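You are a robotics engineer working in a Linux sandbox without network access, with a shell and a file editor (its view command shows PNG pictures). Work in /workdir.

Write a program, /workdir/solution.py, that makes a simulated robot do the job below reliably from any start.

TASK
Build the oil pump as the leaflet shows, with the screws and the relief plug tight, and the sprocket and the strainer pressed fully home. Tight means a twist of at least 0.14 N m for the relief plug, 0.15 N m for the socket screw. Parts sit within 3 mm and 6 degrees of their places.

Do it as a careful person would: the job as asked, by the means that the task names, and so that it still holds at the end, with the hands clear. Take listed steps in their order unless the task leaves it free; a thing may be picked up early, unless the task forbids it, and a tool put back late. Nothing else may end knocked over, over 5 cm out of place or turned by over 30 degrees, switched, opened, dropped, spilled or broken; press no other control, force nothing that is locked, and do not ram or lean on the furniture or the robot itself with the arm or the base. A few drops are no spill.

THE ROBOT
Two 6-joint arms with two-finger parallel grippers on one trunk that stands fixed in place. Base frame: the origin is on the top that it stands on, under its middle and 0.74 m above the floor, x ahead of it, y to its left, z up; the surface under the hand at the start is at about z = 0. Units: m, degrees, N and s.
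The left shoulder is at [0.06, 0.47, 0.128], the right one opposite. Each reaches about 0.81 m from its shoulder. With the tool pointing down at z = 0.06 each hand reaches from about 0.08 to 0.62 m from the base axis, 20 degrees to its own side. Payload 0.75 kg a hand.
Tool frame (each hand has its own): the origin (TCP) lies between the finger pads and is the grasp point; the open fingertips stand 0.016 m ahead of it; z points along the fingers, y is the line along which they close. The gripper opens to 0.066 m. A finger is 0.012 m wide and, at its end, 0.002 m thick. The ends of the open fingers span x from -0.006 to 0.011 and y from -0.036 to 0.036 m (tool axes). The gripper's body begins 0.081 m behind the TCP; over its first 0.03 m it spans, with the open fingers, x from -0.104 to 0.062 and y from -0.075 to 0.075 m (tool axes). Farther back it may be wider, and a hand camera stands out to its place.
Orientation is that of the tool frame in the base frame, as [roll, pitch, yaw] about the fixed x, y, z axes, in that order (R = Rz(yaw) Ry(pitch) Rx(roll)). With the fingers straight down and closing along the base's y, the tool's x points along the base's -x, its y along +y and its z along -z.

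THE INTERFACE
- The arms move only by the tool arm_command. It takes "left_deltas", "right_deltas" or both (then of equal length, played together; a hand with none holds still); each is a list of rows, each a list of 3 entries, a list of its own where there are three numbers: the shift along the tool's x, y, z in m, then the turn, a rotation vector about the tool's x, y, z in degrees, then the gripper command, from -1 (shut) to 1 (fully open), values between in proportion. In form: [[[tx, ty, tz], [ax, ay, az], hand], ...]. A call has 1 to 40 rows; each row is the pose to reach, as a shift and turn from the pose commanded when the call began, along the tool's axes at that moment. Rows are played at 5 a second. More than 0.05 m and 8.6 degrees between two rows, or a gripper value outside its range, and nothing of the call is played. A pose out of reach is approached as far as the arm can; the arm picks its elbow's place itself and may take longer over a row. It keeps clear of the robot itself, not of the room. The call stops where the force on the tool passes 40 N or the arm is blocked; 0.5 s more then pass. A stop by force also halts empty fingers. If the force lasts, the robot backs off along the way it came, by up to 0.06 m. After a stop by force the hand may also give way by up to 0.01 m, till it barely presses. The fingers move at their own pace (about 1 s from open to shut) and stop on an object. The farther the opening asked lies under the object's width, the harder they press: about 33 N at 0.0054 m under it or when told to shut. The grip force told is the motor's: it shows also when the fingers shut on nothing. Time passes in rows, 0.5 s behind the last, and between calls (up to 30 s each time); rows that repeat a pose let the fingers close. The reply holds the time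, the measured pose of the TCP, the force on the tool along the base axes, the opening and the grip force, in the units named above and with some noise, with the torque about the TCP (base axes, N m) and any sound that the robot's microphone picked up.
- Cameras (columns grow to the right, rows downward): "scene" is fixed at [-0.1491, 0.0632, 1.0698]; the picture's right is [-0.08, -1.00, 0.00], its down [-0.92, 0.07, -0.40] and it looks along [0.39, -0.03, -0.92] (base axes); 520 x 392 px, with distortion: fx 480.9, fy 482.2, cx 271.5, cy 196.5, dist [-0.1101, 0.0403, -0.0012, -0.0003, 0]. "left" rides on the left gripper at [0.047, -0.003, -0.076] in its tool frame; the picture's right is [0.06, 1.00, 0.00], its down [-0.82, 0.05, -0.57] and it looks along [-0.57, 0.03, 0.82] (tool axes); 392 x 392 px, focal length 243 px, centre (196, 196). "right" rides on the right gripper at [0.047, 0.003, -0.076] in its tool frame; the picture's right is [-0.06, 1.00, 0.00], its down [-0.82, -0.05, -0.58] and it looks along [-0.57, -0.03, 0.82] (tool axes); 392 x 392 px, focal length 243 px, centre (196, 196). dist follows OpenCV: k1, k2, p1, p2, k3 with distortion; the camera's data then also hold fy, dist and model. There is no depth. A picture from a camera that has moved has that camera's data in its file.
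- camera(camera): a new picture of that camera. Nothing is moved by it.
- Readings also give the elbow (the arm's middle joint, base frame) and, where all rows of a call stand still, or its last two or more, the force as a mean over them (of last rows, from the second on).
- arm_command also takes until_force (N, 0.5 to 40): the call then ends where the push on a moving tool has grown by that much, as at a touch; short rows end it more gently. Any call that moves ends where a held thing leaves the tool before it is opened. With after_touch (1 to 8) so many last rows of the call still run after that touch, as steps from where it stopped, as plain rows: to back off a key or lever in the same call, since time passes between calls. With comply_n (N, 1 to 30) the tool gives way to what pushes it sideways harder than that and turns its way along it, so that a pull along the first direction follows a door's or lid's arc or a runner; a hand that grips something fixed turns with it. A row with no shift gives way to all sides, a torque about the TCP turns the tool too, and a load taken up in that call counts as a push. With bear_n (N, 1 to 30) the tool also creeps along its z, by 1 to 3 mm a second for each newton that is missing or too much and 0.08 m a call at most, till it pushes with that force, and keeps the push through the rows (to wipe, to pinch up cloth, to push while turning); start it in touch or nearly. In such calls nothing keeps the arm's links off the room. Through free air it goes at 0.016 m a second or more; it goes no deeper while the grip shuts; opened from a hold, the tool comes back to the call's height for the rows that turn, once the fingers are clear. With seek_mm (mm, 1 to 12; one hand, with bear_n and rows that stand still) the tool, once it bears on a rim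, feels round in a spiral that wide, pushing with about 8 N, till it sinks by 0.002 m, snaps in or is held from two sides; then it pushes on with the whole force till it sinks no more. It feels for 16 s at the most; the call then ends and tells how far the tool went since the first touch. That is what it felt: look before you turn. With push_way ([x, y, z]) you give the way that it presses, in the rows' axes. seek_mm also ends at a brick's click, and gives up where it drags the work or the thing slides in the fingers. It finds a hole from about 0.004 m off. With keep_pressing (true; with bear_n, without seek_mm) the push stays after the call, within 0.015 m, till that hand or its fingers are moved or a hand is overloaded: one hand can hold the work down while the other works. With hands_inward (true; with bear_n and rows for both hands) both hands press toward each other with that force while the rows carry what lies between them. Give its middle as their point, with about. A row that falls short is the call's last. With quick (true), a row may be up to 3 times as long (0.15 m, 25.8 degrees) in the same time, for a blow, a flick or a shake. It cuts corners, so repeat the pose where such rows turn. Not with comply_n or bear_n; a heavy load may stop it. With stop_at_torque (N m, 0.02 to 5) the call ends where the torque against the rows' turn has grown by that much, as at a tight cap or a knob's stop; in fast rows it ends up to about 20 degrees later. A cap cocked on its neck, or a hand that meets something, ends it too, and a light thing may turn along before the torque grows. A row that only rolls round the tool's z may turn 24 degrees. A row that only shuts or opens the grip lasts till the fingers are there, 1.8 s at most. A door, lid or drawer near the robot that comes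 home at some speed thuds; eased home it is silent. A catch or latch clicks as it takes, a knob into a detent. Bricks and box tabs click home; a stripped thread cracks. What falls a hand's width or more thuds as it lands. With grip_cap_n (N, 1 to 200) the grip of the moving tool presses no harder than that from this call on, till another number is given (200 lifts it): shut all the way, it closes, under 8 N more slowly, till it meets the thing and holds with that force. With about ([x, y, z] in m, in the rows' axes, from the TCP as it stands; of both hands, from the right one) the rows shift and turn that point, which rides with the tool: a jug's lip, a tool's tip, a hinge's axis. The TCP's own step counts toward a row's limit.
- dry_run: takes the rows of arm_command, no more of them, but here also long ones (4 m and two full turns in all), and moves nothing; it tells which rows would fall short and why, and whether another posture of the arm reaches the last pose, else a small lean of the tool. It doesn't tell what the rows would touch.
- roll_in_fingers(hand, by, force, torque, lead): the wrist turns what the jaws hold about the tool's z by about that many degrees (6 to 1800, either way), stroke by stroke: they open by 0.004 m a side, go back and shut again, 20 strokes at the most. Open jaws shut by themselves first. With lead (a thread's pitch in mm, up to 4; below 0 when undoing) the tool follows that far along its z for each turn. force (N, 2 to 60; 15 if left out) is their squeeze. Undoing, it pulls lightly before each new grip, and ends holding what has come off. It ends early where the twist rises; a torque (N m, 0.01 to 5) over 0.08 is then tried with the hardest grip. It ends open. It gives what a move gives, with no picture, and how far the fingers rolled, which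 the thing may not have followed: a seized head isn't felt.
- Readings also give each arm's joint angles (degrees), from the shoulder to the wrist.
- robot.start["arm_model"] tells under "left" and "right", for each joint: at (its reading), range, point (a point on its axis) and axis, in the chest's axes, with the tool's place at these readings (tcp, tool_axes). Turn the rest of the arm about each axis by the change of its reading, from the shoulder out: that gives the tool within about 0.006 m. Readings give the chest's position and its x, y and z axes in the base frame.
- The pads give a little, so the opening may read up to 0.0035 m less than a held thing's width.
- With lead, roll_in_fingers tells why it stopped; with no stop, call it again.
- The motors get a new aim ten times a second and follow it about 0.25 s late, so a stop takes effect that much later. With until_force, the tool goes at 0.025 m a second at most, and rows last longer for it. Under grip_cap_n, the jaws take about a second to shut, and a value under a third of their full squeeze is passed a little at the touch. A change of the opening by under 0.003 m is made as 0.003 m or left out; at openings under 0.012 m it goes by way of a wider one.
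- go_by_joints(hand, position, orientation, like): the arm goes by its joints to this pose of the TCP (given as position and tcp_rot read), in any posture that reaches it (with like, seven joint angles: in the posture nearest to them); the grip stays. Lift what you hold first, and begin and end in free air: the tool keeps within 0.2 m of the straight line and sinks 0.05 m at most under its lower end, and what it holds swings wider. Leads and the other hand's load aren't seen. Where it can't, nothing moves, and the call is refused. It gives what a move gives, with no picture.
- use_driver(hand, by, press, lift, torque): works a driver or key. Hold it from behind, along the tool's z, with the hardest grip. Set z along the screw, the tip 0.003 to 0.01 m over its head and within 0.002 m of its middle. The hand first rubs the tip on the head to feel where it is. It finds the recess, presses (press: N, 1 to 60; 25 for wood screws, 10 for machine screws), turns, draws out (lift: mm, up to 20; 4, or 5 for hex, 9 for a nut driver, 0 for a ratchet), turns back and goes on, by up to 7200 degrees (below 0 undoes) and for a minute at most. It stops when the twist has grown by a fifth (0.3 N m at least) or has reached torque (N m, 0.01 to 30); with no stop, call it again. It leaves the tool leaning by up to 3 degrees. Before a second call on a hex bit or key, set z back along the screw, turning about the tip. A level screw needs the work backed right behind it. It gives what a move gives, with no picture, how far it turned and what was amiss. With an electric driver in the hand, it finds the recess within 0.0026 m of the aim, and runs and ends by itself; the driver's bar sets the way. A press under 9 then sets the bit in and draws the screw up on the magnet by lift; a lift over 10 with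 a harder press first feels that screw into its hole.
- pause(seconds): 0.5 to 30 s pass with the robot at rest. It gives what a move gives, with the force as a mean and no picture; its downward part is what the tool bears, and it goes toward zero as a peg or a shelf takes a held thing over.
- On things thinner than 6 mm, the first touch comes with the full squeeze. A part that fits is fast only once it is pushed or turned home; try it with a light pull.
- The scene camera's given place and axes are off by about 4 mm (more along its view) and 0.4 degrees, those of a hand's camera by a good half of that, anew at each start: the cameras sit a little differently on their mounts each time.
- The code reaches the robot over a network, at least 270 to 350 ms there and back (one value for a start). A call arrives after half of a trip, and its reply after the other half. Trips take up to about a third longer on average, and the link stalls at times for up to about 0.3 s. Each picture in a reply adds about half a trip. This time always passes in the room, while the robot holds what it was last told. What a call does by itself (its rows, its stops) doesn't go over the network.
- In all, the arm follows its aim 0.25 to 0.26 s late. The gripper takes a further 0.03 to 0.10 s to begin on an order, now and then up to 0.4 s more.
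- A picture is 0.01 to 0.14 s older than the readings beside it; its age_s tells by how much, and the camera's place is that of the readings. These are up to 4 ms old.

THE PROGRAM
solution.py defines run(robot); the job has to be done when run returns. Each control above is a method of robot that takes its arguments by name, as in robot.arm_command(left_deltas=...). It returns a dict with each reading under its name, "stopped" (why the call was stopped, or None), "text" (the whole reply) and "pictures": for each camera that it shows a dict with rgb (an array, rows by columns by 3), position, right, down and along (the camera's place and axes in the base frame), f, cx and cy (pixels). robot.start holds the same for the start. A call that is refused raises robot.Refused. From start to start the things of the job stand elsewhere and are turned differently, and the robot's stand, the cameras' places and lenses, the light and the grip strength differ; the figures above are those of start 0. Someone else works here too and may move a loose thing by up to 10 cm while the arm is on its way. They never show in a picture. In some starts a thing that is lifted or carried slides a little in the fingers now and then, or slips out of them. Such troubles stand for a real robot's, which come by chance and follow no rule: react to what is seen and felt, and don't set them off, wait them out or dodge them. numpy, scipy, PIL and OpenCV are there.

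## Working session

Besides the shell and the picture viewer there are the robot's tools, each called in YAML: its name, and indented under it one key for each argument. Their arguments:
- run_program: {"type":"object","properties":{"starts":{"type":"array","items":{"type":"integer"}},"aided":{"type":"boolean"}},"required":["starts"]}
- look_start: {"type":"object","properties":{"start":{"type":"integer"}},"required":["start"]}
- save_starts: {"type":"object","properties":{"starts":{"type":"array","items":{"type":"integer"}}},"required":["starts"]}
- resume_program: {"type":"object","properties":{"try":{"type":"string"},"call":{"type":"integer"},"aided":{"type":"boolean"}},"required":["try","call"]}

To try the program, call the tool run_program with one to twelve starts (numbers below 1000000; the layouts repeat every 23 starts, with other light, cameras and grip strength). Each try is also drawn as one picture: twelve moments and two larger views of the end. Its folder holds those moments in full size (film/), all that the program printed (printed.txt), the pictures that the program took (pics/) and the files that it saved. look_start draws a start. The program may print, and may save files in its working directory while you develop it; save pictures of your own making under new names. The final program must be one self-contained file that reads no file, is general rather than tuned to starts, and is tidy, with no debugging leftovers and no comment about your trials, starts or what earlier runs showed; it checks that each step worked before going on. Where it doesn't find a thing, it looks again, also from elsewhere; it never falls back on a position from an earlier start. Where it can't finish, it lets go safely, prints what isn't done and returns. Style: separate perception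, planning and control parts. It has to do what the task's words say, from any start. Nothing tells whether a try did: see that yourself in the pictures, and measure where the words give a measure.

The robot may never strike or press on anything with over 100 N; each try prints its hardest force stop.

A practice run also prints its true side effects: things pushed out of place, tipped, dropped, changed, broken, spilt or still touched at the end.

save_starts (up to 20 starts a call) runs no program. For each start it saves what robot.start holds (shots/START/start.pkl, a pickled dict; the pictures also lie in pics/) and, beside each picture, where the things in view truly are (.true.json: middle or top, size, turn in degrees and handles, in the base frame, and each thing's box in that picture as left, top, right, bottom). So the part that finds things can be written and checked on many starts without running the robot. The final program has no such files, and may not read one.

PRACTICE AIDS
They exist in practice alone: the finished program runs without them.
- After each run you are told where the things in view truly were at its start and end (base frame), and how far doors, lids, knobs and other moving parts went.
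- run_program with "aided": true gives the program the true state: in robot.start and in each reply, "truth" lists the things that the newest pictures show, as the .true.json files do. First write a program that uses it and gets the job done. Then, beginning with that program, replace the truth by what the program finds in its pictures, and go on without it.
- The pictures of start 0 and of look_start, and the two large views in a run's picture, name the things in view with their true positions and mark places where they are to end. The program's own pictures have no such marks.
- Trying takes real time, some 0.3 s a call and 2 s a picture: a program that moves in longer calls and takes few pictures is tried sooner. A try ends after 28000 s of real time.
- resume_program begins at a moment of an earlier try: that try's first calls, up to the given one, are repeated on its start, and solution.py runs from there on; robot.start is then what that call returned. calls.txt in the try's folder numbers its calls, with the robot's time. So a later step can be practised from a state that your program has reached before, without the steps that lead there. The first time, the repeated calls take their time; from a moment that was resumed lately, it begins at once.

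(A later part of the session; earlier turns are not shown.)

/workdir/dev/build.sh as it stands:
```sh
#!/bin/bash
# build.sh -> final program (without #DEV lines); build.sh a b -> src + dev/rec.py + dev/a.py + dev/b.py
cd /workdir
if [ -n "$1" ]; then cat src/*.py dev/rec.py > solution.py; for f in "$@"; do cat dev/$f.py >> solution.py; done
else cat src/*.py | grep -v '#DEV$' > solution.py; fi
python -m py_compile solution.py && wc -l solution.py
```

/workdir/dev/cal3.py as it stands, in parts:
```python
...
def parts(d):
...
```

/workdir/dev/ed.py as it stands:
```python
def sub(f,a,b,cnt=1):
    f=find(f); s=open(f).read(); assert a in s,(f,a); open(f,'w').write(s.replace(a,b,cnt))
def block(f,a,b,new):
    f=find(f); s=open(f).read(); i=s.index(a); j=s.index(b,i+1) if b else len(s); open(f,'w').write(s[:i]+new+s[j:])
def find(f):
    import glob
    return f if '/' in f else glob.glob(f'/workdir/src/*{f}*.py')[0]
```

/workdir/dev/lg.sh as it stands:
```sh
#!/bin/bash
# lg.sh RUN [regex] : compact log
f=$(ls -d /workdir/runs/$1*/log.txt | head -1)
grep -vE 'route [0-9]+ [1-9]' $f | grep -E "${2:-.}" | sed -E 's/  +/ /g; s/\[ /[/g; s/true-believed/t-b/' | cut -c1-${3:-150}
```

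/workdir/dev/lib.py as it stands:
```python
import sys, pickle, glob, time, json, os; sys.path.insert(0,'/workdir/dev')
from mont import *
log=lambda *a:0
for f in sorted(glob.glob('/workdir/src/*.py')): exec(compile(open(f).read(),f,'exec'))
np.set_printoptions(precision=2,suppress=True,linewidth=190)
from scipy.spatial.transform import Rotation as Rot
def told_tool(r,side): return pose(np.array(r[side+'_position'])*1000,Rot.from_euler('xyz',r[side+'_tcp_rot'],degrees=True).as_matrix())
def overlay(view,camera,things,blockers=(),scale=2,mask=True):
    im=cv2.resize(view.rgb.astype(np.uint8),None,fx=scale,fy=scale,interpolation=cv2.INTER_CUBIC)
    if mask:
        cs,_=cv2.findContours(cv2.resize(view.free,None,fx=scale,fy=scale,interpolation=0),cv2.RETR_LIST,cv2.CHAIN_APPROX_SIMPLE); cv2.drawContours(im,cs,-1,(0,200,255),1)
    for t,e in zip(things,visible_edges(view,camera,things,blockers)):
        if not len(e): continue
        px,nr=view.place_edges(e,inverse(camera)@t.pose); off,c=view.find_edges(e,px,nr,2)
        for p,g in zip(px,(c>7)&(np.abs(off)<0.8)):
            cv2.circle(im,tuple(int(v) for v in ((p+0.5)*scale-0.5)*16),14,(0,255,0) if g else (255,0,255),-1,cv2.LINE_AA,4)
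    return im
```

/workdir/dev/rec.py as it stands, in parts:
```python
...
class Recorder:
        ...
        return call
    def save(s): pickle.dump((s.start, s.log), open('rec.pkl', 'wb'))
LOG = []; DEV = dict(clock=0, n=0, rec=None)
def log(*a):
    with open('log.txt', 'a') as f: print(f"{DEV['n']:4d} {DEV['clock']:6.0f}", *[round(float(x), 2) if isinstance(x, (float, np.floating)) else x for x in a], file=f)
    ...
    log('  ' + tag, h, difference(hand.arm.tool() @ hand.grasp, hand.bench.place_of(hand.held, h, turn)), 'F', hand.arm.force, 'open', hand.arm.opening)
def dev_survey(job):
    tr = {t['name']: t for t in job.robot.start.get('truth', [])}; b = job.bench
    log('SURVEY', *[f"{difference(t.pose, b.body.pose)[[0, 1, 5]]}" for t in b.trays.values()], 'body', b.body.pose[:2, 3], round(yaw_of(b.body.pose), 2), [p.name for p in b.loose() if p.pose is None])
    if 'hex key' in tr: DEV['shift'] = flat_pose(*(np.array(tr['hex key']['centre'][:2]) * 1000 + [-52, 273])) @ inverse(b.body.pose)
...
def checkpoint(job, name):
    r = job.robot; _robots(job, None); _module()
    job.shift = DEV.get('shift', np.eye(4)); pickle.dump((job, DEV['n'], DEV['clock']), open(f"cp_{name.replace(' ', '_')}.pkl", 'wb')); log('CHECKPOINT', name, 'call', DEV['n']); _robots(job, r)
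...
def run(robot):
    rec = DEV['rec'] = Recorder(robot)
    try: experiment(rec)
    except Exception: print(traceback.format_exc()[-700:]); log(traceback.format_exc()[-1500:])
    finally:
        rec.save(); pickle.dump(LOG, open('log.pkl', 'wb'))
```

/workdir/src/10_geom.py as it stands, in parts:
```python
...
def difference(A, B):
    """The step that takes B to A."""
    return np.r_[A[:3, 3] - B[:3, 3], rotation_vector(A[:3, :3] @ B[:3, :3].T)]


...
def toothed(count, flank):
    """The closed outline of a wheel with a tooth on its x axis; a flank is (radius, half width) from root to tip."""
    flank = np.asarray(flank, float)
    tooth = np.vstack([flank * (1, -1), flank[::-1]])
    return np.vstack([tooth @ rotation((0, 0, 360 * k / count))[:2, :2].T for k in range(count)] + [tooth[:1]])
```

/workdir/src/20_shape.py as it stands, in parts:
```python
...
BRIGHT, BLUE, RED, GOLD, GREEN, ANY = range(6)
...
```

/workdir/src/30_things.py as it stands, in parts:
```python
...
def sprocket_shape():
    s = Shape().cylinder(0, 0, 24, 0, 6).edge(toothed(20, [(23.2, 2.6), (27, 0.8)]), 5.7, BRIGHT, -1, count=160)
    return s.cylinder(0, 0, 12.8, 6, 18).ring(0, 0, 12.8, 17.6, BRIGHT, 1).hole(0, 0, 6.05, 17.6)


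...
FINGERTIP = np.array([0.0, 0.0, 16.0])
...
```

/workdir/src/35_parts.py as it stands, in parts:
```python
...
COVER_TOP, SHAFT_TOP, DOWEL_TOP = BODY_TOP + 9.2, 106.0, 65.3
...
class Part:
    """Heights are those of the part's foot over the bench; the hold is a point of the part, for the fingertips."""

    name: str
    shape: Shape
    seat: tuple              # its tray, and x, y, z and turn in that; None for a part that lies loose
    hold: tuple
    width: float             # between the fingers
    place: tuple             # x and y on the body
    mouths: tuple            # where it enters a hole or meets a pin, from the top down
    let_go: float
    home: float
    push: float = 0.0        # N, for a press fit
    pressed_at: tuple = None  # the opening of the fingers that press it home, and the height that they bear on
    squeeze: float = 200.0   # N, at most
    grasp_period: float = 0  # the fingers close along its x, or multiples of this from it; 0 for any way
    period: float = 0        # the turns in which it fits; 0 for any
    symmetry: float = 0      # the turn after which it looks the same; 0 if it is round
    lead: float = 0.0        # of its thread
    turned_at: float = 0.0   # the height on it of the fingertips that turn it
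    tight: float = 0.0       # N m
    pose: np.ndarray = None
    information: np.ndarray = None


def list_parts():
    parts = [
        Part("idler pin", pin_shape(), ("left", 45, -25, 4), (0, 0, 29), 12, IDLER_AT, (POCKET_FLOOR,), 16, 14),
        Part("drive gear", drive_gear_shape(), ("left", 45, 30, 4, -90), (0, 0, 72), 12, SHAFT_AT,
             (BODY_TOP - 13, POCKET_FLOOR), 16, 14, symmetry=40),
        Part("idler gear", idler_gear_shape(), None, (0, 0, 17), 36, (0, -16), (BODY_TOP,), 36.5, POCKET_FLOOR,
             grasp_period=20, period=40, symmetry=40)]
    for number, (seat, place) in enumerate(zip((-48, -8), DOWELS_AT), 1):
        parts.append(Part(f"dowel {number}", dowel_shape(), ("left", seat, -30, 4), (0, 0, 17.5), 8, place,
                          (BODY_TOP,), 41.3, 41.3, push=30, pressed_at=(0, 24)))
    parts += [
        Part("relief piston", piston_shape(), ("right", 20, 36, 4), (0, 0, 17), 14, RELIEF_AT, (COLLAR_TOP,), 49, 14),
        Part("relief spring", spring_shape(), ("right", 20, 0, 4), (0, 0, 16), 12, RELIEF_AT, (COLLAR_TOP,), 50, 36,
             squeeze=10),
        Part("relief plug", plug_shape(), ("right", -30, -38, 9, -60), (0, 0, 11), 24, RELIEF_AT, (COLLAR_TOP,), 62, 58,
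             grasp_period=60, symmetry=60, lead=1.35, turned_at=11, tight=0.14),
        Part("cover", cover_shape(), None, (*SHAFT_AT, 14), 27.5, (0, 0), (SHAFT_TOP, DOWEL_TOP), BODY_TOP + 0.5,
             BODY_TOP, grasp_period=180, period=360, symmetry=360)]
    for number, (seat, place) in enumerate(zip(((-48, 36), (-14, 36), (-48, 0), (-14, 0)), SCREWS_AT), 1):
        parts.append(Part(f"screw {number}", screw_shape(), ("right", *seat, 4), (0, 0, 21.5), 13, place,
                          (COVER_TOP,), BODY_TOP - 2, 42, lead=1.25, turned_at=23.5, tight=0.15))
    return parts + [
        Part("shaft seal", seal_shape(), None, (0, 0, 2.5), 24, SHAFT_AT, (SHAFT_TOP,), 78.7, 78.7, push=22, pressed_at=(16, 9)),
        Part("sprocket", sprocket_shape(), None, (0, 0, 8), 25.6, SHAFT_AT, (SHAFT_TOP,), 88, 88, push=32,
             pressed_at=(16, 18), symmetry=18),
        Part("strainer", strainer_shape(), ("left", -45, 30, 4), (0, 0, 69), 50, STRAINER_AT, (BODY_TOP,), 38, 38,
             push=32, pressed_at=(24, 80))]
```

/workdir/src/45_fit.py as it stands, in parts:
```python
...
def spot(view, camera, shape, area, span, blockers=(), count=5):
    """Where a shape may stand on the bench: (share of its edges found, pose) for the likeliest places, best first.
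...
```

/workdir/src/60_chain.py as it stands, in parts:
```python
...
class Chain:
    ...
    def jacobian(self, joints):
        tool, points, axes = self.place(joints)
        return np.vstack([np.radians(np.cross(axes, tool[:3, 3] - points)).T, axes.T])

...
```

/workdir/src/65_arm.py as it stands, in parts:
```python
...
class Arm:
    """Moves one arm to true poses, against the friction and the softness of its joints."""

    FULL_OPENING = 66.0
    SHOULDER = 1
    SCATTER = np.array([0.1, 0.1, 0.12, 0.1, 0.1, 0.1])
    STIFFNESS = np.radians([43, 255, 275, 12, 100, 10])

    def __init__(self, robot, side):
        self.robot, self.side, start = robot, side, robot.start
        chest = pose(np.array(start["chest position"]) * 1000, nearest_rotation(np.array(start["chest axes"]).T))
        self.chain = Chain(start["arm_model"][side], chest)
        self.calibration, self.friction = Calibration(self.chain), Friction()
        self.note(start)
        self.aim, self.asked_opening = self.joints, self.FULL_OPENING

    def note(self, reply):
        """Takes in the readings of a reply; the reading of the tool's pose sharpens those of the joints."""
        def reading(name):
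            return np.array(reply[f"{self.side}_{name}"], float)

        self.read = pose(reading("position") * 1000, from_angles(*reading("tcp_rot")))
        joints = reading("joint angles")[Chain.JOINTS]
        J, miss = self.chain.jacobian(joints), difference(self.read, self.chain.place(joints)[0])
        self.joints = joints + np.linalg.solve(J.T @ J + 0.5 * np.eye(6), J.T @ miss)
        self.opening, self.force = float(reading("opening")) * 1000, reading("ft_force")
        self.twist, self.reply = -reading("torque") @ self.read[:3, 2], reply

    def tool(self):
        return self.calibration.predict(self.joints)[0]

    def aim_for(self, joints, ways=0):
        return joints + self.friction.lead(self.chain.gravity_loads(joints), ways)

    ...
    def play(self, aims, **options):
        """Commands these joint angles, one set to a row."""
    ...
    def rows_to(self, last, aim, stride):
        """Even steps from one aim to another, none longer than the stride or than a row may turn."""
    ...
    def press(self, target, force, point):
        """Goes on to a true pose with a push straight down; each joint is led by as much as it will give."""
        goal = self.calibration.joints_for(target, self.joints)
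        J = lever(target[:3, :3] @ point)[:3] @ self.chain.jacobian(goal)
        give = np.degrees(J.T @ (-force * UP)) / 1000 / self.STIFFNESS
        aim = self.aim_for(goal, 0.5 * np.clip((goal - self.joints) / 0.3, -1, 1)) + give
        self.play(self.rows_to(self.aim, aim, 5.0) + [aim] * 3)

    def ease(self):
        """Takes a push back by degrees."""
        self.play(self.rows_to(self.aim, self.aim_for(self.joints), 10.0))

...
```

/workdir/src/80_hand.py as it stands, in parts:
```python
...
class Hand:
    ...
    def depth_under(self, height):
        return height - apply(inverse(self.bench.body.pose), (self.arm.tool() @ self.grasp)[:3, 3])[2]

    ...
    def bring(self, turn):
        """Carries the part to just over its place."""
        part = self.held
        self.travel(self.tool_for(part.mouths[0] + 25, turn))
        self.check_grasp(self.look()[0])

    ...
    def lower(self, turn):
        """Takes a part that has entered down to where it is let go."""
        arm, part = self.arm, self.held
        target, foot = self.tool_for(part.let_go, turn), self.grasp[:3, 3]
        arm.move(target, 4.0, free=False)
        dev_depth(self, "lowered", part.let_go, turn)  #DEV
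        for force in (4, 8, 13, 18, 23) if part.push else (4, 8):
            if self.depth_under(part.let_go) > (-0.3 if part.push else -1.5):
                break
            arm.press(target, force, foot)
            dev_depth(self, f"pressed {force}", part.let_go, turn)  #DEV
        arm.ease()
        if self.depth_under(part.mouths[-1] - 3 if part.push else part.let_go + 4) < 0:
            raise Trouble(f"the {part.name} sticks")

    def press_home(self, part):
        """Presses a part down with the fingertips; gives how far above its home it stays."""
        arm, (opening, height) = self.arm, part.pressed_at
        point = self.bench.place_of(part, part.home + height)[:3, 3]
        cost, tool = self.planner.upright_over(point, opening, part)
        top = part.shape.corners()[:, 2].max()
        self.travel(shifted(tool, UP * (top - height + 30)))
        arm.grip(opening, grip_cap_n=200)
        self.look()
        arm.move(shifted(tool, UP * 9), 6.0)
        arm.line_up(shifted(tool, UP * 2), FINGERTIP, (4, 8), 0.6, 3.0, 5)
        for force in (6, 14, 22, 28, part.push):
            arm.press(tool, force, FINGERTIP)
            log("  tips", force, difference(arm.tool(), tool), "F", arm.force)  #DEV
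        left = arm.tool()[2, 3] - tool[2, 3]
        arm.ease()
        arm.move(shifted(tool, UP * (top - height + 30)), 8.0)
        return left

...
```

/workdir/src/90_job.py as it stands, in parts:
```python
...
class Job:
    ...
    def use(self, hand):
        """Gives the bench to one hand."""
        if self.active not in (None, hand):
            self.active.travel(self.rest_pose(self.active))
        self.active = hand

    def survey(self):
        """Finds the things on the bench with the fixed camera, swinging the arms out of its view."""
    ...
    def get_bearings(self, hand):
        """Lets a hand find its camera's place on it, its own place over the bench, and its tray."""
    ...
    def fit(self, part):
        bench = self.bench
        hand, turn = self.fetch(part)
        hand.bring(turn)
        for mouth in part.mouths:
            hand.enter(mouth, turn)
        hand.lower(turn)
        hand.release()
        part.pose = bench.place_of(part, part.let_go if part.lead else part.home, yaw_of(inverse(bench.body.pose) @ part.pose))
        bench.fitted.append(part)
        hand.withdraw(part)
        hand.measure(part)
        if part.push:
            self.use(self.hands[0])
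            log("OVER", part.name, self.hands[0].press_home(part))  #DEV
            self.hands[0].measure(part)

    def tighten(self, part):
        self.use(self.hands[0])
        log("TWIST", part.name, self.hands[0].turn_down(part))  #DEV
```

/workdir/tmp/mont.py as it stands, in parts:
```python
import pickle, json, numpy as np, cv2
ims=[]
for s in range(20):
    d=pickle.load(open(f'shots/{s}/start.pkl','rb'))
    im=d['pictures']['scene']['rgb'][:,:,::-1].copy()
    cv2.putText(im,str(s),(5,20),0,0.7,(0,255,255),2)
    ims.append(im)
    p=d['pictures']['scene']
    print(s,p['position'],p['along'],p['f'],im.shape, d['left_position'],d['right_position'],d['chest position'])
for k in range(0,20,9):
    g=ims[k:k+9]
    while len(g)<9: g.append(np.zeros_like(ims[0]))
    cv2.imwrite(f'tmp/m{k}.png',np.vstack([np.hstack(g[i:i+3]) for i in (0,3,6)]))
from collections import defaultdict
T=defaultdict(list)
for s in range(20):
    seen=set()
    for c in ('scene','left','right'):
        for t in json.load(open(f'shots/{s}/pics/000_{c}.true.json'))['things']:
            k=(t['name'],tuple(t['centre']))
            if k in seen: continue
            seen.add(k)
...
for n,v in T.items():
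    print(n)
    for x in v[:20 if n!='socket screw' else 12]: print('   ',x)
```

```bash
cd /workdir && cat > tmp/p.py <<'E'
exec(open('dev/ed.py').read())
sub('30_things','toothed(20, [(23.2, 2.6), (27, 0.8)]), 5.7, BRIGHT, -1, count=160)','toothed(18, [(23.2, 3), (27.2, 1)]), 5.7, GOLD, -1, count=108)')
sub('35_parts','symmetry=18','symmetry=20')
sub('35_parts','78.7, 78.7,','79.4, 79.4,')
E
python tmp/p.py; cat > tmp/s2.py <<'E'
exec(open('dev/lib.py').read())
st,L=pickle.load(open('runs/035_start8/rec.pkl','rb'))
for i in range(16,24):
    n,k,r=L[i]
    if 'right_deltas' in k:
        d=k['right_deltas'][-1]; print(i,np.array(d[0])*1000,np.array(d[1]),np.array(r['right_joint angles'])[[0,1,3,4,5,6]],r['right_tcp_rot'],r['right_ft_force'],r['right_torque'])
E
python tmp/s2.py
```

```text
16 [-6.94  0.66 21.7 ] [-0.02  0.19  0.36] [68.1 39.7 50.8 16.3 88.3 99.7] [-178.2, -16.1, 147.8] [4.4, 10.7, 1.9] [-0.25, 0.03, 0.08]
18 [-0.5   0.22  1.66] [-0.03 -0.2   0.14] [ 68.1  39.7  50.9  16.2  88.2 100.1] [-178.2, -16.1, 147.3] [-0.3, -1.6, -0.2] [0.06, 0.03, -0.03]
19 [-2.04  0.18  6.39] [ 0.63 -0.15  0.51] [ 68.1  40.1  50.8  16.2  88.3 100.1] [-177.8, -16.1, 147.2] [-5.2, -12.5, -4.5] [0.21, -0.06, -0.05]
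20 [-0.16 -0.45  1.5 ] [ 0.28 -0.    0.04] [ 68.   40.3  50.5  16.3  88.5 100.1] [-177.7, -16.2, 147.2] [-0.5, -1.3, 0.8] [0.07, -0.04, -0.03]
21 [-6.02  1.71 19.43] [-0.88  0.41 -0.45] [67.8 39.4 54.9 17.  83.9 98.5] [-179.0, -17.0, 147.6] [1.0, -0.1, 9.0] [-0.21, 0.16, 0.07]
22 [-7.68 -1.31 11.1 ] [ 1.1  -1.46  0.19] [68.1 39.4 55.3 16.1 83.4 98.5] [-179.2, -16.1, 147.9] [0.4, 1.0, 12.6] [-0.14, 0.2, 0.03]
23 [-5.93 -0.44  5.11] [ 0.56 -1.11  0.14] [68.4 39.9 55.3 15.3 83.3 98.5] [-178.9, -15.2, 148.1] [-1.3, 1.0, 10.9] [-0.05, 0.15, 0.02]
```

```bash
cd /workdir && cat > tmp/p.py <<'E'
exec(open('dev/ed.py').read())
sub('65_arm','''        self.play(self.rows_to(self.aim, aim, 5.0) + [aim] * 3)
''','''        self.play(self.rows_to(self.aim, aim, 5.0) + [aim] * 3)
        dev_press(self, give)  #DEV
''')
sub('dev/rec.py','def dev_survey(','''def dev_press(arm, give):
    J = arm.chain.jacobian(arm.joints); w = np.r_[np.degrees(arm.force) / 1000, arm.reply[arm.side + '_torque']]
    log('      tau', -J.T @ w, 'lag', arm.aim - arm.aim_for(arm.joints), 'give', give)
def dev_survey(''')
E
python tmp/p.py; dev/build.sh e2
```

```text
1869 solution.py
```

resume_program:
  try: "034_start8"
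  call: 935
  aided: true

```text
start 8: the program ran to its end; ended at 2101 s after 132 calls; force stops 0; side effects: none; picture: runs/036_start8/film.png
truly, at the start (base frame, m): idler pin middle [0.25, 0.245, 0.023], turned -90.0 degrees; drive gear middle [0.25, 0.3, 0.05], turned -90.0 degrees; idler gear middle [0.013, 0.303, 0.012], turned -94.0 degrees; relief piston middle [0.225, -0.154, 0.015], turned -90.0 degrees; relief spring middle [0.225, -0.19, 0.015], turned -90.0 degrees; pump cover middle [0.257, 0.43, 0.014], turned -87.0 degrees; shaft seal middle [0.017, -0.243, 0.005], turned -68.0 degrees; relief plug middle [0.175, -0.228, 0.019], turned -90.0 degrees; chain sprocket middle [0.069, -0.326, 0.009], turned -73.0 degrees; oil strainer middle [0.16, 0.3, 0.044], turned -90.0 degrees; hex key middle [0.257, -0.228, 0.07], turned -90.0 degrees; leaflet middle [0.416, 0.068, 0.133], turned -83.0 degrees
truly, at the end (base frame, m): pump cover middle [0.205, 0.045, 0.066], turned -90.0 degrees; dowel middle [0.174, 0.061, 0.053], turned -8.0 degrees; relief plug middle [0.205, -0.033, 0.068], turned 138.0 degrees; chain sprocket middle [0.205, 0.061, 0.098], turned 166.0 degrees; oil strainer middle [0.205, 0.123, 0.078], turned -90.0 degrees; socket screw middle [0.176, 0.09, 0.056], turned 112.0 degrees; socket screw middle [0.234, 0.0, 0.056], turned -55.0 degrees; hex key middle [0.257, -0.228, 0.07], turned -90.0 degrees; leaflet middle [0.416, 0.068, 0.133], turned -83.0 degrees
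```

```bash
cd /workdir && dev/lg.sh 036 . 200 | grep -vE 'line_up|grasp#|look#.*\] $' | sed -n '9,200p' | cut -c1-170
```

```text
 956 1879 dipped again 106.0 [-0.07 0.43 -2.19 -0.5 0.08 -0.72] F [-1.4 -4.3 -1.6] open 22.5
 957 1888 ! right {'bear_n': 6, 'seek_mm': 3, 'push_way': [-0.24359260089819632, 0.006499141494696348, 0.9698558686462045]} stopped in row 2 (right hand): it sank and bea
 958 1890 sought 106.0 [0.13 0.37 -13.44 -0.16 -0.21 -0.63] F [-2.5 -7.7 -4.9] open 22.5
 959 1892 lowered 79.4 [0.2 1.03 4.15 0.43 0.13 -0.42] F [3.8 9.1 3.7] open 22.5
 960 1894 tau [0. 3.91 2.02 -0.52 -0.1 0.01] lag [-0.08 1.18 0.69 -0.85 -0.04 -0.19] give [0. 0.49 0.25 -1.17 0.01 0. ]
 960 1894 pressed 4 79.4 [0.8 0.8 3.5 0.29 -0.52 0.01] F [-0.3 -1. 7.1] open 22.5
 961 1896 tau [-1.21 4.64 2.24 -0.93 -0.26 0.02] lag [-0.56 1.67 0.88 -0.77 0.09 -0.2 ] give [0. 0.97 0.51 -2.34 0.01 0. ]
 961 1896 pressed 8 79.4 [0.63 0.51 2.31 -0.06 -1.55 0.48] F [-2.7 -1.2 8.4] open 22.5
 962 1898 tau [-0.83 8.74 6. -1.42 1.09 -0.01] lag [-0.88 2.26 0.96 -1.47 0.41 -0.31] give [0. 1.58 0.82 -3.81 0.02 0. ]
 962 1898 pressed 13 79.4 [0.85 0.38 0.49 -0.3 -2.27 0.65] F [0.1 5.8 15.9] open 22.5
 963 1900 tau [-1.81 11.05 7.24 -1.99 1.08 -0.06] lag [-1.31 2.86 1.16 -1.73 0.57 -0.47] give [0. 2.19 1.14 -5.27 0.03 0.01]
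 963 1900 pressed 18 79.4 [1.12 0.34 0.12 -0.6 -3.41 1.05] F [-1.8 6.1 20.1] open 22.5
 967 1906 shaft seal 0.9 27 [0.2 -0.18 0.37 0.01 0.01 -0. ] z 79.77 t-b [-0.2 0.18 -0.27] yaw 166.0 (166.1) tilt 1 z [0.079, 0.088]
 974 1924 tau [-0.13 3.95 2.47 -0.15 -0.19 -0.02] lag [0.09 1.04 0.5 0. -0.18 0.16] give [0. 0.58 0.35 0.03 -0.02 -0. ]
 974 1924 tips 6 [0.42 0.76 0.37 0.06 0.01 -0.07] F [-0.4 0.1 9.4]
 975 1926 tau [0.32 6.78 4.85 0.3 0.01 0.01] lag [0.12 1.62 0.63 0.03 -0.03 0.19] give [0. 1.36 0.82 0.07 -0.04 -0. ]
 975 1926 tips 14 [0.42 0.77 0.38 -0.04 0.03 -0.05] F [1.4 -1.6 16.3]
 976 1928 tau [0.41 8.58 3.75 0.18 -1.29 -0.01] lag [0.12 2.4 1.13 0.06 -0.15 0.2 ] give [0. 2.14 1.29 0.11 -0.07 -0. ]
 976 1928 tips 22 [0.42 0.77 0.37 0.05 0.06 -0.05] F [-1.5 6.8 19.8]
 977 1930 tau [-0.14 12.62 8.29 0.09 -0.22 0.01] lag [0.13 2.89 1.57 0.09 -0.23 0.2 ] give [0. 2.72 1.64 0.14 -0.08 -0. ]
 977 1930 tips 28 [0.52 0.77 0.38 0.07 0.06 -0.05] F [-0.1 -0.6 29.6]
 978 1931 tau [0.1 9.38 5.34 0.05 -0.57 -0.01] lag [0.14 2.28 1.24 0.06 -0.22 0.2 ] give [0. 2.14 1.29 0.11 -0.07 -0. ]
 978 1931 tips 22 [0.52 0.77 0.38 0.07 0.06 -0.05] F [-0.8 2.8 21.6]
 980 1936 OVER shaft seal 0.38
 981 1936 shaft seal 0.54 13 [-0.02 0.07 0.18 -0.04 -0.01 -0. ] z 79.58 t-b [0.02 -0.07 -0.08] yaw 166.0 (166.1) tilt 0 z [0.079, 0.088]
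 981 1936 CHECKPOINT shaft seal call 981
 981 1936 sprocket right cost 4.07 hold [180. -14. -15.] turn 165.0
 984 1944 scan sprocket [0.86, 0.08, 0.07] [68.35 -326.5 ]
 986 1947 sprocket 0.79 100 [-0.12 0.11 -0.02 -0.02 -0. -0.02] z -0.04 t-b [0.77 0.39 0.04] yaw -73.0 (-72.6) tilt 0 z [0.0, 0.018]
 990 1955 gripped sprocket 25.1 moved [-0.01 -0.02 -0.01 0.04 -0. -0.02]
 995 1968 look#11 (0.85, 417) [-0.11 0.2 -0.02 -0.04 -0.04 -0.03] t-b [0.51 -1.07 -0.34] yaw 165.0 (165.1) tilt 0 z [0.132, 0.151]
 997 1971 look#13 (0.78, 365) [-0.07 0.14 0.16 0.06 -0.05 0.01] t-b [0.35 -0.93 0.43] yaw 165.0 (164.9) tilt 0 z [0.107, 0.126]
1004 1984 dipped 106.0 [-0.07 0.31 -2.36 0.05 0.44 0.16] F [-0.5 0.4 0.4] open 25.1
1005 1986 lowered 88 [-0.12 0.23 1.93 0.12 -0.08 -0.11] F [-3.2 -8.3 -4.1] open 25.1
1006 1988 tau [-0.23 2.52 0.85 -0.45 -0.51 -0.03] lag [-0.18 0.91 0.41 -0.74 0.01 -0.15] give [0. 0.49 0.25 -1.14 0.01 0. ]
1006 1988 pressed 4 88 [0.03 0.44 1.87 0.12 -0.46 0.07] F [-1.3 -2.7 4.6] open 25.1
1007 1990 tau [-0.98 5.33 3.27 -1.12 0.29 -0.05] lag [-0.5 1.44 0.74 -1.01 0.03 -0.02] give [0. 0.97 0.51 -2.29 0.01 0. ]
1007 1990 pressed 8 88 [0.36 0.26 1.65 -0.09 -1.24 0.5 ] F [-1.3 2.2 9.9] open 25.1
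1008 1992 tau [-0.6 8.63 5.8 -1.3 0.88 -0.02] lag [-0.92 2.13 1.09 -1.39 0.18 0.01] give [0. 1.58 0.82 -3.72 0.02 0.01]
1008 1992 pressed 13 88 [0.69 0.32 1.36 -0.28 -2.27 0.9 ] F [0.5 5.5 16.2] open 25.1
1009 1994 tau [-1.65 10.37 6.15 -1.68 0.4 -0.04] lag [-1.26 2.72 1.39 -1.58 0.25 -0. ] give [0. 2.19 1.14 -5.15 0.03 0.01]
1009 1994 pressed 18 88 [1.96 -0.45 -0.62 -0.8 -3.39 1.29] F [-2.4 2.8 19.1] open 25.1
1013 2000 sprocket 0.26 37 [0.11 0.22 1.3 -0.07 0.03 0. ] z 89.3 t-b [-0.12 -0.23 0.7 ] yaw 166.0 (166.4) tilt 0 z [0.09, 0.108]
1019 2016 tau [0.1 4.01 2.74 0.04 -0.16 -0.01] lag [0.04 1.03 0.69 -0.04 -0.28 -0.09] give [0. 0.58 0.36 0.03 -0.02 -0. ]
1019 2016 tips 6 [-0.02 -0. 2.24 -0.18 0.03 0.14] F [0.4 -0.5 9.8]
1020 2018 tau [-0.03 7.77 4.72 0.03 -0.5 0.02] lag [0.04 1.82 1.03 -0.05 -0.22 -0.1 ] give [0. 1.36 0.83 0.07 -0.04 -0. ]
1020 2018 tips 14 [-0.02 -0.1 2.14 -0.2 0.02 0.14] F [-0.5 1.3 18.3]
1021 2020 ! left {} None heard: snap
1021 2020 tau [-0.13 11.95 8.19 0.11 -0.18 -0.01] lag [-0.02 2.52 1.44 0.09 -0.21 -0.19] give [0. 2.14 1.31 0.11 -0.06 -0. ]
1021 2020 tips 22 [-0.23 0. 1.34 -0.08 -0.03 0.14] F [0.2 -1.5 28.4]
1022 2022 tau [-0.29 13.02 7.86 0.23 -0.75 -0.03] lag [0.03 3.02 1.77 0.03 -0.22 -0.12] give [0. 2.72 1.66 0.14 -0.08 -0. ]
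1022 2022 tips 28 [-0.12 0.01 1.34 -0.12 0.07 0.14] F [-1.6 2.3 30.3]
1023 2024 tau [0.14 14.75 9.7 0.41 -0.29 -0.05] lag [0.04 3.4 2.02 0.03 -0.23 -0.1 ] give [0. 3.11 1.9 0.16 -0.09 -0. ]
1023 2024 tips 32 [-0.12 0.01 1.34 -0.12 0.07 0.14] F [0.2 0.1 34.4]
1025 2028 OVER sprocket 1.34
1026 2028 sprocket 0.25 32 [0.02 0.12 1.13 -0.07 -0. 0. ] z 89.13 t-b [-0.02 -0.13 -0.13] yaw 166.0 (166.4) tilt 0 z [0.089, 0.107]
1026 2028 CHECKPOINT sprocket call 1026
1026 2028 strainer left cost 0.0 hold [180. -0. 120.] turn 0.0
1032 2040 gripped strainer 48.3 moved [0.4 0.35 0.32 -0.02 0.16 0.21]
1037 2048 look#20 (0.75, 426) [0.16 -0.36 -0.44 -0.07 0.07 0.05] t-b [-0.2 0.87 1.24] yaw -89.0 (0.3) tilt 1 z [0.077, 0.158]
1039 2052 look#22 (0.7, 397) [-0.11 0.09 0.05 0.01 0. -0.01] t-b [-0.17 0.94 0.92] yaw -90.0 (0.0) tilt 1 z [0.054, 0.135]
1045 2063 dipped 51.5 [-0.7 0.66 -4.47 0.86 0.33 -0.18] F [-0.9 2.1 -2.1] open 48.3
1046 2065 lowered 38 [-0.54 -0.27 1.21 -0.11 0.01 0.05] F [-1.2 1.3 -0.9] open 48.3
1047 2067 tau [0.01 1.09 0.82 -0.02 -0.11 0.01] lag [-0.11 0.63 0.31 0.04 -0.14 -0.25] give [0. 0.34 0.23 0.02 -0.01 0. ]
1047 2067 pressed 4 38 [-0.43 -0.2 1.1 -0.06 -0.06 0.12] F [0.1 -0.1 3.2] open 48.3
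1048 2068 tau [0.23 3.02 2.44 0.04 -0.09 0.01] lag [-0.13 0.93 0.52 0.09 -0.13 -0.22] give [0. 0.67 0.46 0.03 -0.03 0. ]
1048 2068 pressed 8 38 [-0.42 -0.18 0.91 -0.04 -0.07 0.05] F [0.9 -0.5 8.6] open 48.3
1049 2070 tau [0.07 4.83 3.98 0.04 -0.01 0.01] lag [-0.06 1.33 0.79 -0.01 -0.09 -0.17] give [0. 1.09 0.75 0.05 -0.05 0. ]
1049 2070 pressed 13 38 [-0.45 -0.39 0.81 -0.12 0.02 0.12] F [0.8 -1.3 13.5] open 48.3
1050 2072 tau [0.14 6.48 4.1 0.11 -0.53 0.02] lag [-0.05 1.71 1.09 -0.02 -0.09 -0.16] give [0. 1.52 1.04 0.07 -0.06 0. ]
1050 2072 pressed 18 38 [-0.46 -0.48 0.71 -0.11 0.03 0.12] F [-0.6 2.5 17.1] open 48.3
1051 2074 ! left {} None heard: snap
1051 2074 tau [-0.05 7.42 5.58 -0.14 0.02 -0.01] lag [0.05 1.94 1.43 0.02 -0.07 -0.2 ] give [0. 1.94 1.33 0.09 -0.08 0. ]
1051 2074 pressed 23 38 [0.31 -0.34 -0.19 -0.02 0.04 0.25] F [-0.1 -0.2 19.5] open 48.3
1055 2080 strainer 0.91 63 [0.01 -0.13 0.18 0.11 -0.03 -0. ] z 38.18 t-b [0.01 0.2 -0.18] yaw -90.0 (0.2) tilt 0 z [0.038, 0.118]
1060 2089 tau [0.02 2.46 1.71 -0.09 -0.08 -0.01] lag [-0. 0.74 0.49 -0.02 -0.07 -0.09] give [0. 0.51 0.35 0.04 -0.02 -0. ]
1060 2089 tips 6 [-0.32 0.14 -0.03 -0.03 0.06 0.11] F [-0.2 0.5 6.4]
1061 2091 tau [-0.03 5.29 3.73 0. -0.34 0.03] lag [0.01 1.27 0.71 -0.02 -0.02 -0.06] give [0. 1.18 0.82 0.09 -0.05 -0. ]
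1061 2091 tips 14 [-0.31 0.14 -0.03 -0.04 0.08 0.08] F [-0.3 0.7 14.4]
1062 2092 tau [-0.02 8.2 5.71 0.02 -0.52 0.02] lag [0.02 1.95 1.18 0.01 -0.04 -0.04] give [0. 1.85 1.29 0.13 -0.07 -0. ]
1062 2092 tips 22 [-0.3 0.15 -0.03 -0.04 0.09 0.08] F [-0.6 1.4 22.1]
1063 2094 tau [0.28 10.08 6.35 0.14 -0.86 -0.02] lag [0.02 2.45 1.54 0.06 -0.06 0.02] give [0. 2.36 1.64 0.17 -0.1 -0. ]
1063 2094 tips 28 [-0.21 0.14 -0.03 -0.04 0.07 0.01] F [-1.1 4.3 26.4]
1064 2096 tau [0.01 12.11 8.33 0.13 -0.69 0.02] lag [0.07 2.75 1.8 0. -0.12 0.08] give [0. 2.69 1.88 0.19 -0.11 -0. ]
1064 2096 tips 32 [-0.21 0.15 -0.04 -0.03 0.16 0.04] F [-1. 2.5 32.2]
1066 2100 OVER strainer -0.04
1067 2100 strainer 0.88 52 [0.01 -0.06 0.47 0.03 -0.06 -0. ] z 38.47 t-b [0.04 0.08 -0.47] yaw -90.0 (0.2) tilt 0 z [0.038, 0.118]
1067 2100 CHECKPOINT strainer call 1067
```

```bash
cd /workdir && df -h . | tail -1; du -sh runs; python - <<'E'
import pickle
st,L=pickle.load(open('runs/036_start8/rec.pkl','rb'))
print([ (k,v) for n,kw,r in L if 'snap' in r['text'] for k,v in r.items() if not k.startswith(('left','right','chest','text','truth'))][:6])
E
cat > tmp/p.py <<'E'
exec(open('dev/ed.py').read())
sub('65_arm','[43, 255, 275, 12, 100, 10]','[70, 245, 280, 62, 110, 10]')
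sub('65_arm','''        self.note(start)
''','''        self.sounds = []
        self.note(start)
''')
sub('65_arm','''        self.twist, self.reply =''','''        self.sounds.append(str(reply.get("heard", "")))
        self.twist, self.reply =''')
sub('65_arm','''    def tool(self):
''','''    def has_heard(self, sound):
        return any(sound in heard for heard in self.sounds)

    def tool(self):
''')
sub('35_parts','(SHAFT_TOP,), 88, 88, push=32,','(SHAFT_TOP,), 89.3, 89.3, push=35, snaps=True,')
sub('35_parts','push=32, pressed_at=(24, 80))','push=35, snaps=True, pressed_at=(24, 80))')
sub('35_parts','''    pressed_at: tuple''','''    snaps: bool = False
    pressed_at: tuple''')
sub('80_hand','''        for force in (4, 8, 13, 18, 23) if part.push else (4, 8):
            if self.depth_under(part.let_go) > (-0.3 if part.push else -1.5):
''','''        for force in (4, 8, 13, 18, 22) if part.push else (4, 8):
            if self.depth_under(part.let_go) > (-0.3 if part.push else -1.5) or arm.has_heard("snap"):
''')
block('80_hand','        for force in (6, 14, 22, 28, part.push):','        arm.ease()','''        arm.sounds.clear()
        for force in [f for f in (6, 14, 22, 29) if f < part.push] + [part.push]:
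            arm.press(tool, force, FINGERTIP)
            log("  tips", force, difference(arm.tool(), tool), "F", arm.force)  #DEV
            if arm.has_heard("snap"):
                break
        left = arm.tool()[2, 3] - tool[2, 3]
''')
sub('90_job','''        hand.bring(turn)
''','''        hand.arm.sounds.clear()
        hand.bring(turn)
''')
sub('90_job','''        if part.push:
''','''        if part.push and not (part.snaps and hand.arm.has_heard("snap")):
''')
sub('dev/rec.py',"def save(s): pickle.dump((s.start, s.log), open('rec.pkl', 'wb'))","def save(s): pickle.dump((s.start, [(n, k, {a: b for a, b in r.items() if a != 'pictures' or k.get('camera') == 'scene'} if isinstance(r, dict) else r) for n, k, r in s.log]), open('rec.pkl', 'wb'))")
sub('dev/rec.py',"except Exception: print(traceback.format_exc()[-700:]); log(","except Exception: print(traceback.format_exc()[-90:]); log(")
sub('dev/rec.py',"    log('      tau'","    if 0: log('      tau'")
E
python tmp/p.py
cat > dev/e1.py <<'E'
def experiment(robot):
    job = Job(robot); job.survey()
    for hand in job.hands: job.get_bearings(hand)
    checkpoint(job, 'prep'); b = job.bench
    for part in b.parts:
        job.fit(part); checkpoint(job, part.name)
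        if part.name == 'relief plug': job.tighten(part); checkpoint(job, 'plug tight')
        if part.name == 'screw 4':
            for s in b.parts[9:13]: job.tighten(s)
            checkpoint(job, 'screws tight')
    job.use(None); log('DONE'); print('DONE')
E
dev/build.sh e1
```

```text
/dev/vda        252G  2.8G   79G   4% /
1.3G	runs
[('stopped', None), ('clock', 2019.9), ('heard', 'snap'), ('pictures', {}), ('stopped', None), ('clock', 2073.6)]
1885 solution.py
```

run_program:
  starts: [0,1,2,4,5,6]
  aided: true

```text
start 0: the program ran to its end; ended at 1819 s after 893 calls; force stops 0; side effects: none; picture: runs/037_start0/film.png
truly, at the start (base frame, m): idler pin middle [0.3, 0.295, 0.023], turned -90.0 degrees; drive gear middle [0.3, 0.349, 0.05], turned -90.0 degrees; relief piston middle [0.275, -0.104, 0.015], turned -90.0 degrees; relief spring middle [0.275, -0.14, 0.015], turned -90.0 degrees; pump cover middle [0.413, 0.411, 0.014], turned -54.0 degrees; shaft seal middle [0.222, -0.25, 0.005], turned -102.0 degrees; relief plug middle [0.225, -0.178, 0.019], turned -90.0 degrees; chain sprocket middle [0.246, -0.318, 0.009], turned -109.0 degrees; oil strainer middle [0.21, 0.35, 0.044], turned -90.0 degrees; socket screw middle [0.207, -0.14, 0.018], turned -90.0 degrees; socket screw middle [0.207, -0.104, 0.018], turned -90.0 degrees; socket screw middle [0.241, -0.14, 0.018], turned -90.0 degrees; socket screw middle [0.241, -0.104, 0.018], turned -90.0 degrees; hex key middle [0.307, -0.178, 0.07], turned -90.0 degrees; leaflet middle [0.507, -0.025, 0.133], turned -71.0 degrees
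truly, at the end (base frame, m): drive gear middle [0.255, 0.111, 0.06], turned -119.0 degrees; pump cover middle [0.255, 0.095, 0.066], turned -90.0 degrees; relief plug middle [0.255, 0.017, 0.068], turned -123.0 degrees; chain sprocket middle [0.255, 0.111, 0.098], turned 110.0 degrees; oil strainer middle [0.255, 0.173, 0.078], turned -105.0 degrees; socket screw middle [0.226, 0.14, 0.056], turned -38.0 degrees; socket screw middle [0.284, 0.14, 0.056], turned -12.0 degrees; socket screw middle [0.284, 0.05, 0.056], turned -70.0 degrees; socket screw middle [0.226, 0.05, 0.056], turned -125.0 degrees; hex key middle [0.307, -0.178, 0.07], turned -90.0 degrees; leaflet middle [0.507, -0.025, 0.133], turned -71.0 degrees
DONE

start 1: the program ran to its end; ended at 739 s after 329 calls; force stops 0; side effects: none; picture: runs/037_start1/film.png
truly, at the start (base frame, m): idler pin middle [0.3, 0.295, 0.023], turned -90.0 degrees; drive gear middle [0.3, 0.349, 0.05], turned -90.0 degrees; idler gear middle [0.238, 0.421, 0.012], turned -77.0 degrees; relief piston middle [0.275, -0.104, 0.015], turned -90.0 degrees; relief spring middle [0.275, -0.14, 0.015], turned -90.0 degrees; pump cover middle [0.349, 0.493, 0.014], turned -82.0 degrees; shaft seal middle [0.087, -0.115, 0.005], turned -97.0 degrees; relief plug middle [0.225, -0.178, 0.019], turned -90.0 degrees; chain sprocket middle [0.249, -0.295, 0.009], turned -56.0 degrees; oil strainer middle [0.21, 0.35, 0.044], turned -90.0 degrees; socket screw middle [0.207, -0.14, 0.018], turned -90.0 degrees; socket screw middle [0.207, -0.104, 0.018], turned -90.0 degrees; socket screw middle [0.241, -0.14, 0.018], turned -90.0 degrees; socket screw middle [0.241, -0.104, 0.018], turned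 -90.0 degrees; hex key middle [0.307, -0.178, 0.07], turned -90.0 degrees; leaflet middle [0.491, 0.159, 0.133], turned -75.0 degrees
truly, at the end (base frame, m): drive gear middle [0.255, 0.111, 0.06], turned -119.0 degrees; idler gear middle [0.254, 0.079, 0.04], turned 138.0 degrees; relief piston middle [0.275, -0.104, 0.015], turned -90.0 degrees; relief spring middle [0.275, -0.14, 0.015], turned -90.0 degrees; pump cover middle [0.349, 0.493, 0.014], turned -82.0 degrees; shaft seal middle [0.087, -0.115, 0.005], turned -97.0 degrees; relief plug middle [0.225, -0.178, 0.019], turned -90.0 degrees; chain sprocket middle [0.249, -0.295, 0.009], turned -56.0 degrees; oil strainer middle [0.21, 0.35, 0.044], turned -90.0 degrees; socket screw middle [0.207, -0.14, 0.018], turned -90.0 degrees; socket screw middle [0.207, -0.104, 0.018], turned -90.0 degrees; socket screw middle [0.241, -0.14, 0.018], turned -90.0 degrees; socket screw middle [0.241, -0.104, 0.018], turned -90.0 degrees; hex key middle [0.307, -0.178, 0.07], turned -90.0 degrees; leaflet middle [0.491, 0.159, 0.133], turned -75.0 degrees
name} is nowhere to be seen")
<run_path>.Trouble: the relief piston is nowhere to be seen

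start 2: the program ran to its end; ended at 712 s after 320 calls; force stops 0; side effects: none; picture: runs/037_start2/film.png
truly, at the start (base frame, m): idler pin middle [0.3, 0.295, 0.023], turned -90.0 degrees; drive gear middle [0.3, 0.35, 0.05], turned -90.0 degrees; idler gear middle [0.097, 0.317, 0.012], turned -60.0 degrees; relief piston middle [0.275, -0.104, 0.015], turned -90.0 degrees; relief spring middle [0.275, -0.14, 0.015], turned -90.0 degrees; pump cover middle [0.366, 0.489, 0.014], turned -73.0 degrees; shaft seal middle [0.067, -0.157, 0.005], turned -54.0 degrees; relief plug middle [0.225, -0.178, 0.019], turned -90.0 degrees; chain sprocket middle [0.252, -0.278, 0.009], turned -72.0 degrees; oil strainer middle [0.21, 0.35, 0.044], turned -90.0 degrees; socket screw middle [0.207, -0.14, 0.018], turned -90.0 degrees; socket screw middle [0.207, -0.104, 0.018], turned -90.0 degrees; socket screw middle [0.241, -0.14, 0.018], turned -90.0 degrees; socket screw middle [0.241, -0.104, 0.018], turned -90.0 degrees; hex key middle [0.307, -0.178, 0.07], turned -90.0 degrees; leaflet middle [0.499, 0.108, 0.133], turned -83.0 degrees
truly, at the end (base frame, m): drive gear middle [0.255, 0.111, 0.06], turned -119.0 degrees; idler gear middle [0.255, 0.078, 0.04], turned -60.0 degrees; relief piston middle [0.275, -0.104, 0.015], turned -90.0 degrees; relief spring middle [0.275, -0.14, 0.015], turned -90.0 degrees; pump cover middle [0.366, 0.489, 0.014], turned -73.0 degrees; shaft seal middle [0.067, -0.157, 0.005], turned -54.0 degrees; relief plug middle [0.225, -0.178, 0.019], turned -90.0 degrees; chain sprocket middle [0.252, -0.278, 0.009], turned -72.0 degrees; oil strainer middle [0.21, 0.35, 0.044], turned -90.0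 degrees; socket screw middle [0.207, -0.14, 0.018], turned -90.0 degrees; socket screw middle [0.207, -0.104, 0.018], turned -90.0 degrees; socket screw middle [0.241, -0.14, 0.018], turned -90.0 degrees; socket screw middle [0.241, -0.104, 0.018], turned -90.0 degrees; hex key middle [0.307, -0.18, 0.07], turned -126.0 degrees
name} is nowhere to be seen")
<run_path>.Trouble: the relief piston is nowhere to be seen

start 4: the program ran to its end; ended at 1502 s after 717 calls; force stops 1, the hardest at 46 N; side effects: none; picture: runs/037_start4/film.png
truly, at the start (base frame, m): idler pin middle [0.3, 0.295, 0.023], turned -90.0 degrees; drive gear middle [0.3, 0.349, 0.05], turned -90.0 degrees; relief piston middle [0.275, -0.104, 0.015], turned -90.0 degrees; relief spring middle [0.275, -0.14, 0.015], turned -90.0 degrees; pump cover middle [0.418, 0.444, 0.014], turned -73.0 degrees; shaft seal middle [0.094, -0.134, 0.005], turned -90.0 degrees; dowel middle [0.247, 0.29, 0.016], turned -90.0 degrees; relief plug middle [0.225, -0.178, 0.019], turned -90.0 degrees; chain sprocket middle [0.296, -0.305, 0.009], turned -80.0 degrees; oil strainer middle [0.21, 0.35, 0.044], turned -90.0 degrees; socket screw middle [0.207, -0.14, 0.018], turned -90.0 degrees; socket screw middle [0.207, -0.104, 0.018], turned -90.0 degrees; socket screw middle [0.241, -0.14, 0.018], turned -90.0 degrees; socket screw middle [0.241, -0.104, 0.018], turned -90.0 degrees; hex key middle [0.307, -0.178, 0.07], turned -90.0 degrees; leaflet middle [0.472, 0.058, 0.133], turned -80.0 degrees
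truly, at the end (base frame, m): drive gear middle [0.255, 0.11, 0.06], turned -119.0 degrees; pump cover middle [0.255, 0.094, 0.066], turned -90.0 degrees; shaft seal middle [0.094, -0.134, 0.005], turned -90.0 degrees; dowel middle [0.224, 0.111, 0.053], turned -7.0 degrees; relief plug middle [0.255, 0.017, 0.068], turned 48.0 degrees; chain sprocket middle [0.296, -0.305, 0.009], turned -80.0 degrees; oil strainer middle [0.21, 0.35, 0.044], turned -90.0 degrees; socket screw middle [0.226, 0.14, 0.056], turned -66.0 degrees; socket screw middle [0.284, 0.05, 0.064], turned -46.0 degrees; socket screw middle [0.226, 0.05, 0.056], turned -119.0 degrees; leaflet middle [0.472, 0.058, 0.133], turned -80.0 degrees; hex key middle [0.307, -0.178, 0.07], turned -90.0 degrees
opped: {self.stop}")
<run_path>.Trouble: the left arm was stopped: it is far from its aim

start 5: the program ran to its end; ended at 294 s after 140 calls; force stops 0; side effects: none; picture: runs/037_start5/film.png
truly, at the start (base frame, m): idler pin middle [0.25, 0.245, 0.023], turned -90.0 degrees; drive gear middle [0.25, 0.299, 0.05], turned -90.0 degrees; idler gear middle [0.06, 0.337, 0.012], turned -66.0 degrees; relief piston middle [0.225, -0.154, 0.015], turned -90.0 degrees; relief spring middle [0.225, -0.19, 0.015], turned -90.0 degrees; pump cover middle [0.333, 0.437, 0.014], turned -97.0 degrees; shaft seal middle [0.008, -0.17, 0.005], turned -128.0 degrees; relief plug middle [0.175, -0.228, 0.019], turned -90.0 degrees; chain sprocket middle [0.251, -0.352, 0.009], turned -124.0 degrees; oil strainer middle [0.16, 0.3, 0.044], turned -90.0 degrees; socket screw middle [0.157, -0.19, 0.018], turned -90.0 degrees; socket screw middle [0.157, -0.154, 0.018],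 turned -90.0 degrees; socket screw middle [0.191, -0.19, 0.018], turned -90.0 degrees; socket screw middle [0.191, -0.154, 0.018], turned -90.0 degrees; hex key middle [0.257, -0.228, 0.07], turned -90.0 degrees; leaflet middle [0.437, 0.118, 0.133], turned -82.0 degrees
truly, at the end (base frame, m): idler pin middle [0.205, 0.029, 0.033], turned -106.0 degrees; drive gear middle [0.205, 0.061, 0.06], turned -120.0 degrees; idler gear middle [0.06, 0.337, 0.012], turned -66.0 degrees; relief piston middle [0.225, -0.154, 0.015], turned -90.0 degrees; relief spring middle [0.225, -0.19, 0.015], turned -90.0 degrees; pump cover middle [0.333, 0.437, 0.014], turned -97.0 degrees; shaft seal middle [0.008, -0.17, 0.005], turned -128.0 degrees; relief plug middle [0.175, -0.228, 0.019], turned -90.0 degrees; chain sprocket middle [0.251, -0.352, 0.009], turned -124.0 degrees; oil strainer middle [0.16, 0.3, 0.044], turned -90.0 degrees; socket screw middle [0.157, -0.19, 0.018], turned -90.0 degrees; socket screw middle [0.157, -0.154, 0.018], turned -90.0 degrees; socket screw middle [0.191, -0.19, 0.018], turned -90.0 degrees; socket screw middle [0.191, -0.154, 0.018], turned -90.0 degrees; hex key middle [0.257, -0.228, 0.07], turned -90.0 degrees; leaflet middle [0.437, 0.118, 0.133], turned -82.0 degrees
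n _answer
Refused: it found no way there; nothing moved

start 6: the program ran to its end; ended at 20 s after 8 calls; force stops 1, the hardest at 64 N; side effects: none; picture: runs/037_start6/film.png
truly, at the start (base frame, m): idler pin middle [0.3, 0.295, 0.023], turned -90.0 degrees; drive gear middle [0.3, 0.349, 0.05], turned -90.0 degrees; idler gear middle [0.189, 0.471, 0.012], turned -116.0 degrees; relief piston middle [0.275, -0.104, 0.015], turned -90.0 degrees; relief spring middle [0.275, -0.14, 0.015], turned -90.0 degrees; pump cover middle [0.294, 0.493, 0.014], turned -105.0 degrees; shaft seal middle [0.076, -0.243, 0.005], turned -107.0 degrees; dowel middle [0.247, 0.29, 0.016], turned -90.0 degrees; relief plug middle [0.225, -0.178, 0.019], turned -90.0 degrees; chain sprocket middle [0.304, -0.313, 0.009], turned -113.0 degrees; oil strainer middle [0.21, 0.35, 0.044], turned -90.0 degrees; socket screw middle [0.207, -0.14, 0.018], turned -90.0 degrees; socket screw middle [0.207, -0.104, 0.018], turned -90.0 degrees; socket screw middle [0.241, -0.14, 0.018], turned -90.0 degrees; socket screw middle [0.241, -0.104, 0.018], turned -90.0 degrees; hex key middle [0.307, -0.178, 0.07], turned -90.0 degrees
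truly, at the end (base frame, m): idler pin middle [0.3, 0.295, 0.023], turned -90.0 degrees; drive gear middle [0.3, 0.349, 0.05], turned -90.0 degrees; idler gear middle [0.189, 0.471, 0.012], turned -116.0 degrees; relief piston middle [0.275, -0.104, 0.015], turned -90.0 degrees; relief spring middle [0.275, -0.14, 0.015], turned -90.0 degrees; pump cover middle [0.294, 0.493, 0.014], turned -105.0 degrees; shaft seal middle [0.076, -0.243, 0.005], turned -107.0 degrees; dowel middle [0.247, 0.29, 0.016], turned -90.0 degrees; relief plug middle [0.225, -0.178, 0.019], turned -90.0 degrees; chain sprocket middle [0.304, -0.313, 0.009], turned -113.0 degrees; oil strainer middle [0.21, 0.35, 0.044], turned -90.0 degrees; socket screw middle [0.207, -0.14, 0.018], turned -90.0 degrees; socket screw middle [0.207, -0.104, 0.018], turned -90.0 degrees; socket screw middle [0.241, -0.14, 0.018], turned -90.0 degrees; socket screw middle [0.241, -0.104, 0.018], turned -90.0 degrees
t 64 N (the readings are from after the stop); the commanded pose is now the measured one
```

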